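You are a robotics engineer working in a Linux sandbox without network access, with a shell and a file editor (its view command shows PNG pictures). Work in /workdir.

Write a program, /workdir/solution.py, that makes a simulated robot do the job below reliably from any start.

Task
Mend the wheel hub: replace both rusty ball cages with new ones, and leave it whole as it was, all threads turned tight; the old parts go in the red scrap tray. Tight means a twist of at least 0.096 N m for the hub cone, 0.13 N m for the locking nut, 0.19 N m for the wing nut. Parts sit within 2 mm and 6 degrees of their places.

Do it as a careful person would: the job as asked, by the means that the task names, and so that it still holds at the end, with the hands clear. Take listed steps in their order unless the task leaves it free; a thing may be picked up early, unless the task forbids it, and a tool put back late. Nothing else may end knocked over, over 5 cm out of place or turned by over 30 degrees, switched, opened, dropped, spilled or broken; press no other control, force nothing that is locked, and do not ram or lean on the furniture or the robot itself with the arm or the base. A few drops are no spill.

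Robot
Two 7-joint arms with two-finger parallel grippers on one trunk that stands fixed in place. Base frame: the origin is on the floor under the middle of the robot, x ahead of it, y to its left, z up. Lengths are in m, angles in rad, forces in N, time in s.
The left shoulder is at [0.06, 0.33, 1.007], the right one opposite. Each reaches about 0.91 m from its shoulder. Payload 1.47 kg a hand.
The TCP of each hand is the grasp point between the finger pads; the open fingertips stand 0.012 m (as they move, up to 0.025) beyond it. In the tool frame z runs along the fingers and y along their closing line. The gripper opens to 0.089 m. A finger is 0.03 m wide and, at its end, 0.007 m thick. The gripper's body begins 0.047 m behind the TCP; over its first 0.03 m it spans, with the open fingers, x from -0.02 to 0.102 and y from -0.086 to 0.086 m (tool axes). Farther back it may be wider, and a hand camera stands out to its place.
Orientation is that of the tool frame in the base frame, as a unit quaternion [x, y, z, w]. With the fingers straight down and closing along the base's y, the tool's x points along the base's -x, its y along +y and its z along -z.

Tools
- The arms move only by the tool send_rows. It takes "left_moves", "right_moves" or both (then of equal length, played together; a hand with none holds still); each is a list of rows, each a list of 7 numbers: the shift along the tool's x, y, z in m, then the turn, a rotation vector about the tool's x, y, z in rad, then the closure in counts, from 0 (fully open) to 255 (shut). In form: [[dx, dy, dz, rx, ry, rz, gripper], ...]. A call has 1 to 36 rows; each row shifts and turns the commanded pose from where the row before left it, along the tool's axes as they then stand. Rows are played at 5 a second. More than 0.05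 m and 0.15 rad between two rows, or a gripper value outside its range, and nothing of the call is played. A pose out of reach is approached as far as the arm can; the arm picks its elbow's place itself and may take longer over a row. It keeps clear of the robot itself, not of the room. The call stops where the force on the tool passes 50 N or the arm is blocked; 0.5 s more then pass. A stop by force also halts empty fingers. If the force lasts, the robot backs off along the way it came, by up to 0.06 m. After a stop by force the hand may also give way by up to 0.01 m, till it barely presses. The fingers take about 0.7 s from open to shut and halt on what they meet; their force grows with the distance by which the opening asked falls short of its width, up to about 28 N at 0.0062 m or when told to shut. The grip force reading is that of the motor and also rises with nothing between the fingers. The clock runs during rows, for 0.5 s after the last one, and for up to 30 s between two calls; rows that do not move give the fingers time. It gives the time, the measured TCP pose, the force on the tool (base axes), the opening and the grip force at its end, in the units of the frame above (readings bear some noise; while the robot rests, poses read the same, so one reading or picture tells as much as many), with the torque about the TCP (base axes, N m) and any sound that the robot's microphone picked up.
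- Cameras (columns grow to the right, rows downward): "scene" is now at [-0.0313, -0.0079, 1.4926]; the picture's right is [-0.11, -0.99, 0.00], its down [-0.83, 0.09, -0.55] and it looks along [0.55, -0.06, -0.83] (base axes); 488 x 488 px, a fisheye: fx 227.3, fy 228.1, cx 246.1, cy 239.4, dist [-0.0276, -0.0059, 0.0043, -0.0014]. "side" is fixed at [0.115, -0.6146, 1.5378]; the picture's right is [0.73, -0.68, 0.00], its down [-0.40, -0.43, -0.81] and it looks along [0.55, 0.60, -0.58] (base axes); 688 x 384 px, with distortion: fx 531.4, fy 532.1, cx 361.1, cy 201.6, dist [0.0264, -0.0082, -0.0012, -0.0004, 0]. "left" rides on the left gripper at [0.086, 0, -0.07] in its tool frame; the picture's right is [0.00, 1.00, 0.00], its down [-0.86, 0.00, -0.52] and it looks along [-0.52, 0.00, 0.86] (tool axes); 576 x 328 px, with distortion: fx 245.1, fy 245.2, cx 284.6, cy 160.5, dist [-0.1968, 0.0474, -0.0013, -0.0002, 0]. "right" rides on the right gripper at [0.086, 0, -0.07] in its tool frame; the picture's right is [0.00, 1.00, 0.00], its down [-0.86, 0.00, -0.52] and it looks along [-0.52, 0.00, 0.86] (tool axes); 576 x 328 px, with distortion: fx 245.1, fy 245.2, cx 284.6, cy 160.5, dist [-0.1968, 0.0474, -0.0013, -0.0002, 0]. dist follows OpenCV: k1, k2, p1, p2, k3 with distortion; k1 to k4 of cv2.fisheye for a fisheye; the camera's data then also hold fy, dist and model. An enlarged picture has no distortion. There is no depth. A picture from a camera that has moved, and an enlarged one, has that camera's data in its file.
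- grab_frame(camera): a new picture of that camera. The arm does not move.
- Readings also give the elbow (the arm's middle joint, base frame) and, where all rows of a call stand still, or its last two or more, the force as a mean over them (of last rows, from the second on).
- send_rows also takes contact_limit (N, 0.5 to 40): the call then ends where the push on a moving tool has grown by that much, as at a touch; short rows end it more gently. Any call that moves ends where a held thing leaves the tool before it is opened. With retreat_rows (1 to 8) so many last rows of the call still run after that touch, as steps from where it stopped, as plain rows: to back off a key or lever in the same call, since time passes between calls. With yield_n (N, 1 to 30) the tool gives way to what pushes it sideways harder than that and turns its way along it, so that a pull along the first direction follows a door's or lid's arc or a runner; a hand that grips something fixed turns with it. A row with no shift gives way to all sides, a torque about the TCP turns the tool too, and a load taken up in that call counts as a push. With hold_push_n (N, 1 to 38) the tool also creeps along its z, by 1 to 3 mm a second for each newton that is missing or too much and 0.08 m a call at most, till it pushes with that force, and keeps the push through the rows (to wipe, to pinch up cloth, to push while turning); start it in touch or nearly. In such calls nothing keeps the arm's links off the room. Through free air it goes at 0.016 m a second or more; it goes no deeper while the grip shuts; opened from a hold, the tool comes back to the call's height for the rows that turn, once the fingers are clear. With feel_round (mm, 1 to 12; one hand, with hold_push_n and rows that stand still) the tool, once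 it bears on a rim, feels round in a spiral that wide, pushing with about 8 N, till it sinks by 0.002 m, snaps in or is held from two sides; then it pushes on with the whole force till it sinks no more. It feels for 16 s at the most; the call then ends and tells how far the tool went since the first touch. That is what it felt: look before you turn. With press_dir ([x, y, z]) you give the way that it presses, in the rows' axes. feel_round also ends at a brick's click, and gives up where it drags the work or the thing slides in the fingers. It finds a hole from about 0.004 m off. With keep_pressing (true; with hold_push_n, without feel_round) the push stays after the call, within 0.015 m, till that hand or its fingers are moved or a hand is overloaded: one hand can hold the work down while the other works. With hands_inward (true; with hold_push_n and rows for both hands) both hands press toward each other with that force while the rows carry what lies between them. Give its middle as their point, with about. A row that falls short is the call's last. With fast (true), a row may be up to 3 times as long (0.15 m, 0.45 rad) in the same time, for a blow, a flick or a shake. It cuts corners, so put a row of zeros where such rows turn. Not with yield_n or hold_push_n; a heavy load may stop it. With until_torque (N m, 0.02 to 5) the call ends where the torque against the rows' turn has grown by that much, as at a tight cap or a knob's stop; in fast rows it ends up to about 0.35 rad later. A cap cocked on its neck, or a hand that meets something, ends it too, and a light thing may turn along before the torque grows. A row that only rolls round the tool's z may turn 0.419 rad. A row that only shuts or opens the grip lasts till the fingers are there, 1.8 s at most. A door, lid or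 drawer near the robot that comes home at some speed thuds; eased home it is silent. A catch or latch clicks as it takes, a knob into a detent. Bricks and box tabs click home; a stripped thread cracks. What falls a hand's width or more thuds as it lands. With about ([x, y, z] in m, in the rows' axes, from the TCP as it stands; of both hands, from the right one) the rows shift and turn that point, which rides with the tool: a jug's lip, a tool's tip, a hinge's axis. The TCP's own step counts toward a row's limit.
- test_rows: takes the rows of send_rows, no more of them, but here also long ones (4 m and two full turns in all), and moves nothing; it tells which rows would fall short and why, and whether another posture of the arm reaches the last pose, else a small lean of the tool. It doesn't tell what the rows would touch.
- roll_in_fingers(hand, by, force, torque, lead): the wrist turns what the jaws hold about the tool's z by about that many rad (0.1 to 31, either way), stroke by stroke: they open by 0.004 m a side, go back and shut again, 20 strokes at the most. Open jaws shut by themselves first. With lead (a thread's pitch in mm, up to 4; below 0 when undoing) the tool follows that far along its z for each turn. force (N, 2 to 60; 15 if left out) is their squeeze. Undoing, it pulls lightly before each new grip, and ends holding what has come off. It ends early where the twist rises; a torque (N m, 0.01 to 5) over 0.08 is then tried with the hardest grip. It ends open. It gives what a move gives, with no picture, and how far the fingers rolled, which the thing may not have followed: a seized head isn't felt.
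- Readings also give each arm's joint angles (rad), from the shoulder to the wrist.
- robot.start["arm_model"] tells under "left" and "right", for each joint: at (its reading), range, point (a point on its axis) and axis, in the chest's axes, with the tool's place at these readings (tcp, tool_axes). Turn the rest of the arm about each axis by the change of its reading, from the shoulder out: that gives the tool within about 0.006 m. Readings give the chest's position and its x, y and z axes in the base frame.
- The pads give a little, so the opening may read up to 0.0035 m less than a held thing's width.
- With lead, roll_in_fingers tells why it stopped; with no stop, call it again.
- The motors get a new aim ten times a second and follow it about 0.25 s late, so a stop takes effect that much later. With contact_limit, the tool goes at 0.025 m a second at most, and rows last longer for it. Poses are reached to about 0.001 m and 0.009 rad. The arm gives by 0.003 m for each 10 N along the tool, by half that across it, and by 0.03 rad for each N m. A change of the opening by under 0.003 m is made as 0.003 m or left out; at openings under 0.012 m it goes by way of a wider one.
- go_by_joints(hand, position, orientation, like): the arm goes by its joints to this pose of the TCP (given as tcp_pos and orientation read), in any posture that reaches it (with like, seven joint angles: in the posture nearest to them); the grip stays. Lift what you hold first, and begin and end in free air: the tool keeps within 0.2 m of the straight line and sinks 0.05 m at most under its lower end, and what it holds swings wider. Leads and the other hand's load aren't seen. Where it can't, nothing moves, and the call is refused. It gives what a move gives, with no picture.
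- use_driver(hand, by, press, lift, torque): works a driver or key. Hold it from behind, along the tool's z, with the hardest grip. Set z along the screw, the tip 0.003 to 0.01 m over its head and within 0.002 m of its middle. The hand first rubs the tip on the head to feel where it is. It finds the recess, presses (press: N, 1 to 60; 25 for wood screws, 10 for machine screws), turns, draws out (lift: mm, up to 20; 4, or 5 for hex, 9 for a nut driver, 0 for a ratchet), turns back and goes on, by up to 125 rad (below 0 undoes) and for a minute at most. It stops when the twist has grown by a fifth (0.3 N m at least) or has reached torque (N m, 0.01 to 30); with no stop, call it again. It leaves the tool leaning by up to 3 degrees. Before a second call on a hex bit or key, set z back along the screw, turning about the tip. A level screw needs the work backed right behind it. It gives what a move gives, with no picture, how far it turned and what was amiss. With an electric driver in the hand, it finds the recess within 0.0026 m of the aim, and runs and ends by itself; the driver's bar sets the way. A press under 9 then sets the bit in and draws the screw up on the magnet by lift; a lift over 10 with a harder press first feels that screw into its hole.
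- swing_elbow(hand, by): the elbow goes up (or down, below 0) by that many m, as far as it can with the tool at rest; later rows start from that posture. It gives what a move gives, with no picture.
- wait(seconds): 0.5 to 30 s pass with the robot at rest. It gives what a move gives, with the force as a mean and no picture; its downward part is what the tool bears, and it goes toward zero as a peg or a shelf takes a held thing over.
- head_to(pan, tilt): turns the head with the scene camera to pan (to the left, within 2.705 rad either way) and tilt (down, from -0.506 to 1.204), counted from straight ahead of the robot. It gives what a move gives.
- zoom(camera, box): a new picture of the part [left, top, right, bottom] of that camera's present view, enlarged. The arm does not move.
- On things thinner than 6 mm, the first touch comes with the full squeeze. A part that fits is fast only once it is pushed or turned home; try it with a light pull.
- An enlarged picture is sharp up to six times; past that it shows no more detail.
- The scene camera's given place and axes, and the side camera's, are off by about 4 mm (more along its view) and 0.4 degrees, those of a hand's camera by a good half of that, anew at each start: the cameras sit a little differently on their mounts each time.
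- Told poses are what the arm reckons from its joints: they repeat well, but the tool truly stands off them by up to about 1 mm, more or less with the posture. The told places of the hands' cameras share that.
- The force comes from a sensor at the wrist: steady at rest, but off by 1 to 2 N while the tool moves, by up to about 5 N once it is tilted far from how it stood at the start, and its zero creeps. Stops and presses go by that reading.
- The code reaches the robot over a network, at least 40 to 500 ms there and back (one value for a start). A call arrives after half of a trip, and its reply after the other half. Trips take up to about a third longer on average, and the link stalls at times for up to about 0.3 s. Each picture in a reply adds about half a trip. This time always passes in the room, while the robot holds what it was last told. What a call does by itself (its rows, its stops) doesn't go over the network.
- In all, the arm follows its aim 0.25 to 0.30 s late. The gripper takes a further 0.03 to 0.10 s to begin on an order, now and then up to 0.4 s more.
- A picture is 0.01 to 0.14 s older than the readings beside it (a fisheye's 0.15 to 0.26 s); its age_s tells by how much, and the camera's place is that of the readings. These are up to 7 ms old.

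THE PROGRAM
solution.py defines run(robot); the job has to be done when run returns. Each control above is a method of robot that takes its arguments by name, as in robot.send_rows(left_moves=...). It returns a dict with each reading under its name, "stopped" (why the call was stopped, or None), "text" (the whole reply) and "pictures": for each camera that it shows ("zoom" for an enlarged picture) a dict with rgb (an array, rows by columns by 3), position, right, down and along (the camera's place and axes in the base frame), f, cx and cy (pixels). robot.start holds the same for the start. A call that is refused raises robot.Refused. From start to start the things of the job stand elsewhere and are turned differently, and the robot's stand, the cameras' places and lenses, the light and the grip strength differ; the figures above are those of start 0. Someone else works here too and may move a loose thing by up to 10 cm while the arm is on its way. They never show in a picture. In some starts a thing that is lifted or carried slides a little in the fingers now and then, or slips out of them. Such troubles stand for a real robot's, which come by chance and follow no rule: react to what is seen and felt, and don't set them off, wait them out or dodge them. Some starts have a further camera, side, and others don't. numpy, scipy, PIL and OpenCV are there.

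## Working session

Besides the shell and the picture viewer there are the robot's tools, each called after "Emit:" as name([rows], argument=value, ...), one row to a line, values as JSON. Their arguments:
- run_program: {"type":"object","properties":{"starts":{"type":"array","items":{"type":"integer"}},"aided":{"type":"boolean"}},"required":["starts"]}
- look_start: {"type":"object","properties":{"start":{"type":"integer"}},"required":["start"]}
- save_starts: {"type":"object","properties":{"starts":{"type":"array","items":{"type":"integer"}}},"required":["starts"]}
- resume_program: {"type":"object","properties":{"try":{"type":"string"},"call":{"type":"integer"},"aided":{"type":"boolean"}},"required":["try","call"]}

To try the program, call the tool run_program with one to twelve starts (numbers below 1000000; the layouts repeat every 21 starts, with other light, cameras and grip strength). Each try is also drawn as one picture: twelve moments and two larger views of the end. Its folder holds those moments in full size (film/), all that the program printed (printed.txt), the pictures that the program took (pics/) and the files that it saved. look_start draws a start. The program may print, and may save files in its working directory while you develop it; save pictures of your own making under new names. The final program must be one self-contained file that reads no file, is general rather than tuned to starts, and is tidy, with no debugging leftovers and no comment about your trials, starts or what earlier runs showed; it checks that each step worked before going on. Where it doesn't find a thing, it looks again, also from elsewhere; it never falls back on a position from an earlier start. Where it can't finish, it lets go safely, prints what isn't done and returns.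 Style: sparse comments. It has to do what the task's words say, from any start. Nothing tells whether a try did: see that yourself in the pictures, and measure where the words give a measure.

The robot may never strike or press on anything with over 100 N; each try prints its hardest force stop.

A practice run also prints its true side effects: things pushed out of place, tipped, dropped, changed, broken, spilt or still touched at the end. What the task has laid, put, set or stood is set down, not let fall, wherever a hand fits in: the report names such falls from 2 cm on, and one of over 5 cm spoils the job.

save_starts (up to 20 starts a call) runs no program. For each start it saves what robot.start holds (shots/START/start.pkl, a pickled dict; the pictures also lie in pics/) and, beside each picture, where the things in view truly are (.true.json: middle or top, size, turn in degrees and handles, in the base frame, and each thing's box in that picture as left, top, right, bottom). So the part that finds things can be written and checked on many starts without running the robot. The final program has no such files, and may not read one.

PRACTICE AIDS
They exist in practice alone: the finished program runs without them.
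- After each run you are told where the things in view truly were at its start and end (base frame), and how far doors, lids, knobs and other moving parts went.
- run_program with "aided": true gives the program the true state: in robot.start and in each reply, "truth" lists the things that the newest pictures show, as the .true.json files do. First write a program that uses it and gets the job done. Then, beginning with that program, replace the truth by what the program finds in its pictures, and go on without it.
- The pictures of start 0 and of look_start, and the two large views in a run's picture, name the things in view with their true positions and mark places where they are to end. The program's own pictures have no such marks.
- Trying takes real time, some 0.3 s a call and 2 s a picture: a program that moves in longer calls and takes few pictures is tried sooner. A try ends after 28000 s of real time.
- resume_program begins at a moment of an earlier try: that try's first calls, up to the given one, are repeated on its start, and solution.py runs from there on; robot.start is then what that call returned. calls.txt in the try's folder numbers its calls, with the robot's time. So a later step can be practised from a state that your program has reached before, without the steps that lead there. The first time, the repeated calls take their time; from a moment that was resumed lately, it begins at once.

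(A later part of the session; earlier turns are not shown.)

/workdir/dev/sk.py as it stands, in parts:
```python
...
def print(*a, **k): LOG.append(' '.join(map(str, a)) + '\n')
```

View /tmp/v/m.png

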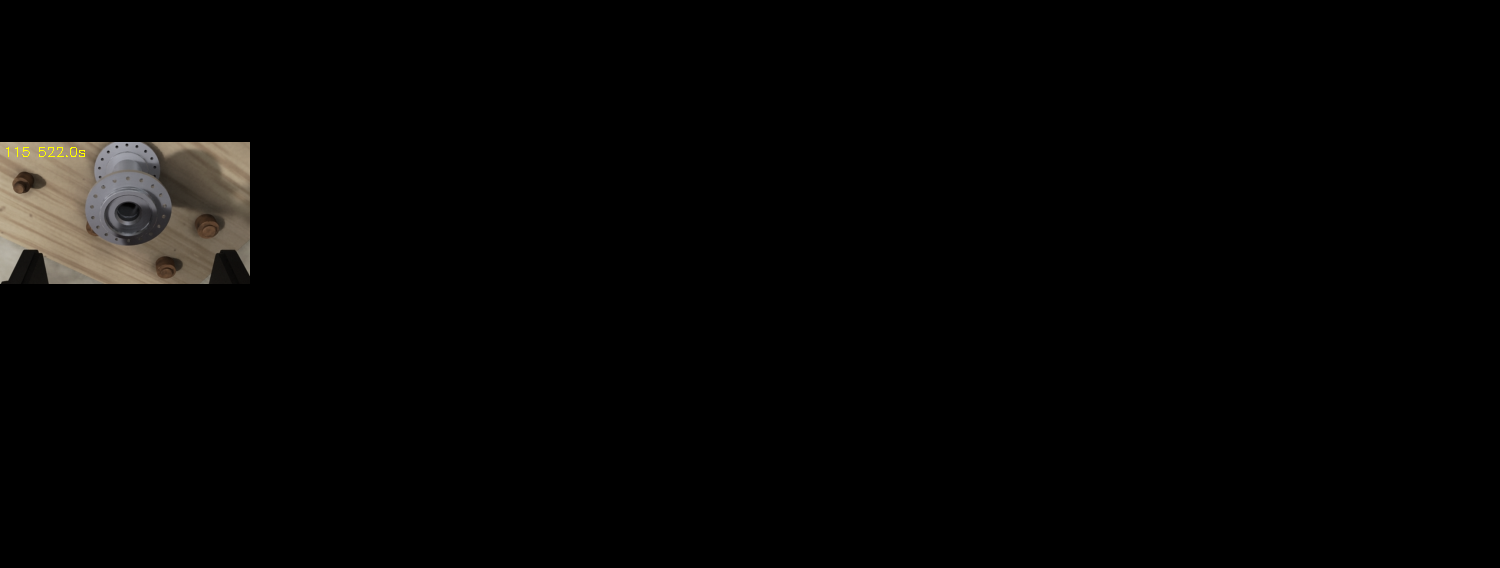

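```bash
cd /workdir && ls runs/034_start115/pics/*.png | xargs -n1 basename | tr '\n' ' '; echo; python - <<'E'
import cv2,numpy as np,glob
rows=[]
for s,(a,b) in {110:(515,605),115:(500,530),116:(575,600),119:(515,530)}.items():
    d=f'runs/034_start{s}'; t=[float(l.split()[1]) for l in open(d+'/calls.txt') if l.split()[-1]=='zoom']
    f=sorted(glob.glob(d+'/pics/*_zoom.png')); print(s,len(t),len(f))
    ims=[]
    for tt,ff in zip(t,f):
        if a<=tt<=b:
            im=cv2.resize(cv2.imread(ff),(250,142),interpolation=cv2.INTER_AREA); cv2.putText(im,f'{s} {tt}s',(3,14),0,0.45,(0,255,255),1); ims.append(im)
    rows.append(np.hstack(ims[:6]+[np.zeros((142,250,3),np.uint8)]*(6-len(ims[:6]))))
cv2.imwrite('/tmp/v/m.png',np.vstack(rows))
E
```

```text
000_left.png 000_right.png 000_scene.png 000_side.png 005_left.png 008_left.png 016_left.png 019_zoom.png 021_zoom.png 024_zoom.png 026_zoom.png 029_left.png 031_zoom.png 034_zoom.png 036_zoom.png 039_zoom.png 041_zoom.png 105_zoom.png 107_zoom.png 148_zoom.png 150_zoom.png 162_zoom.png 164_zoom.png 189_zoom.png 197_left.png 202_left.png 204_zoom.png 206_zoom.png 219_zoom.png 227_left.png 231_left.png 233_zoom.png 235_zoom.png 249_zoom.png 255_zoom.png 257_zoom.png 259_zoom.png 261_zoom.png 263_zoom.png 280_zoom.png 291_zoom.png 323_zoom.png 335_zoom.png 394_zoom.png 
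110 29 29
115 32 32
116 30 30
119 30 30
```

View /tmp/v/m.png

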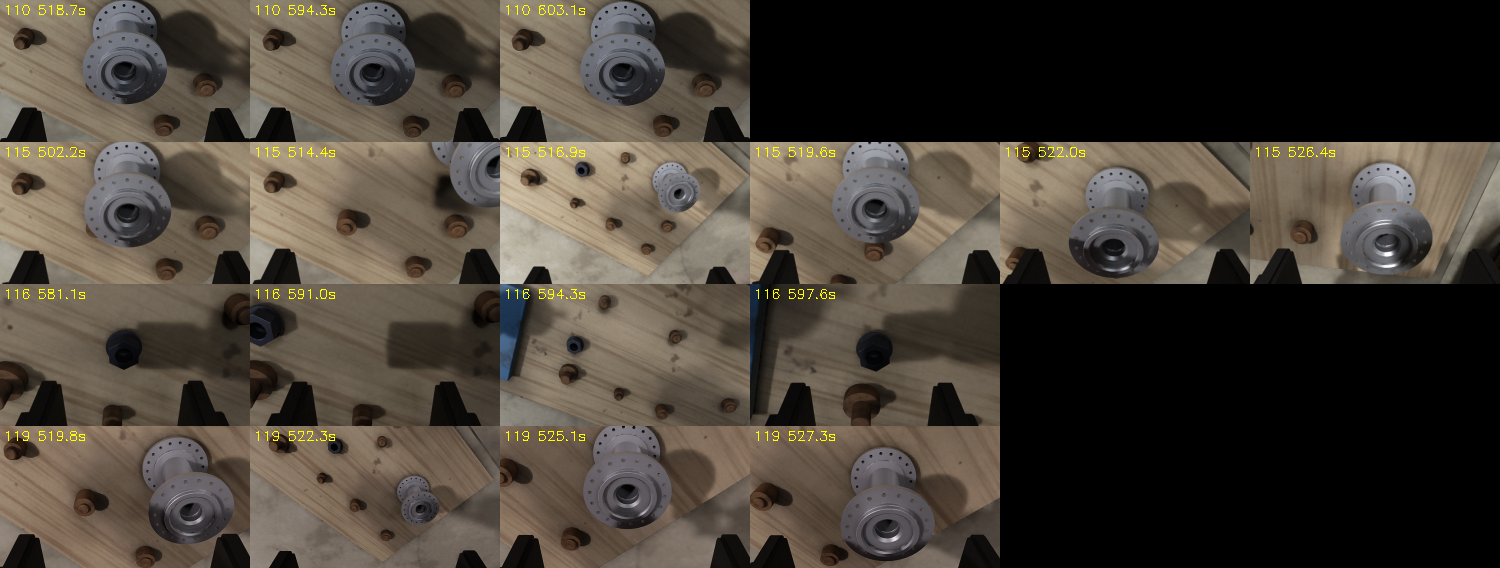

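```bash
cd /workdir && cmp solution.py runs/034_start121/solution.py && echo "solution.py is the tested program" && wc -l solution.py && grep -c -E "truth|pickle|open\(" solution.py
```

```text
solution.py is the tested program
1095 solution.py
0
```

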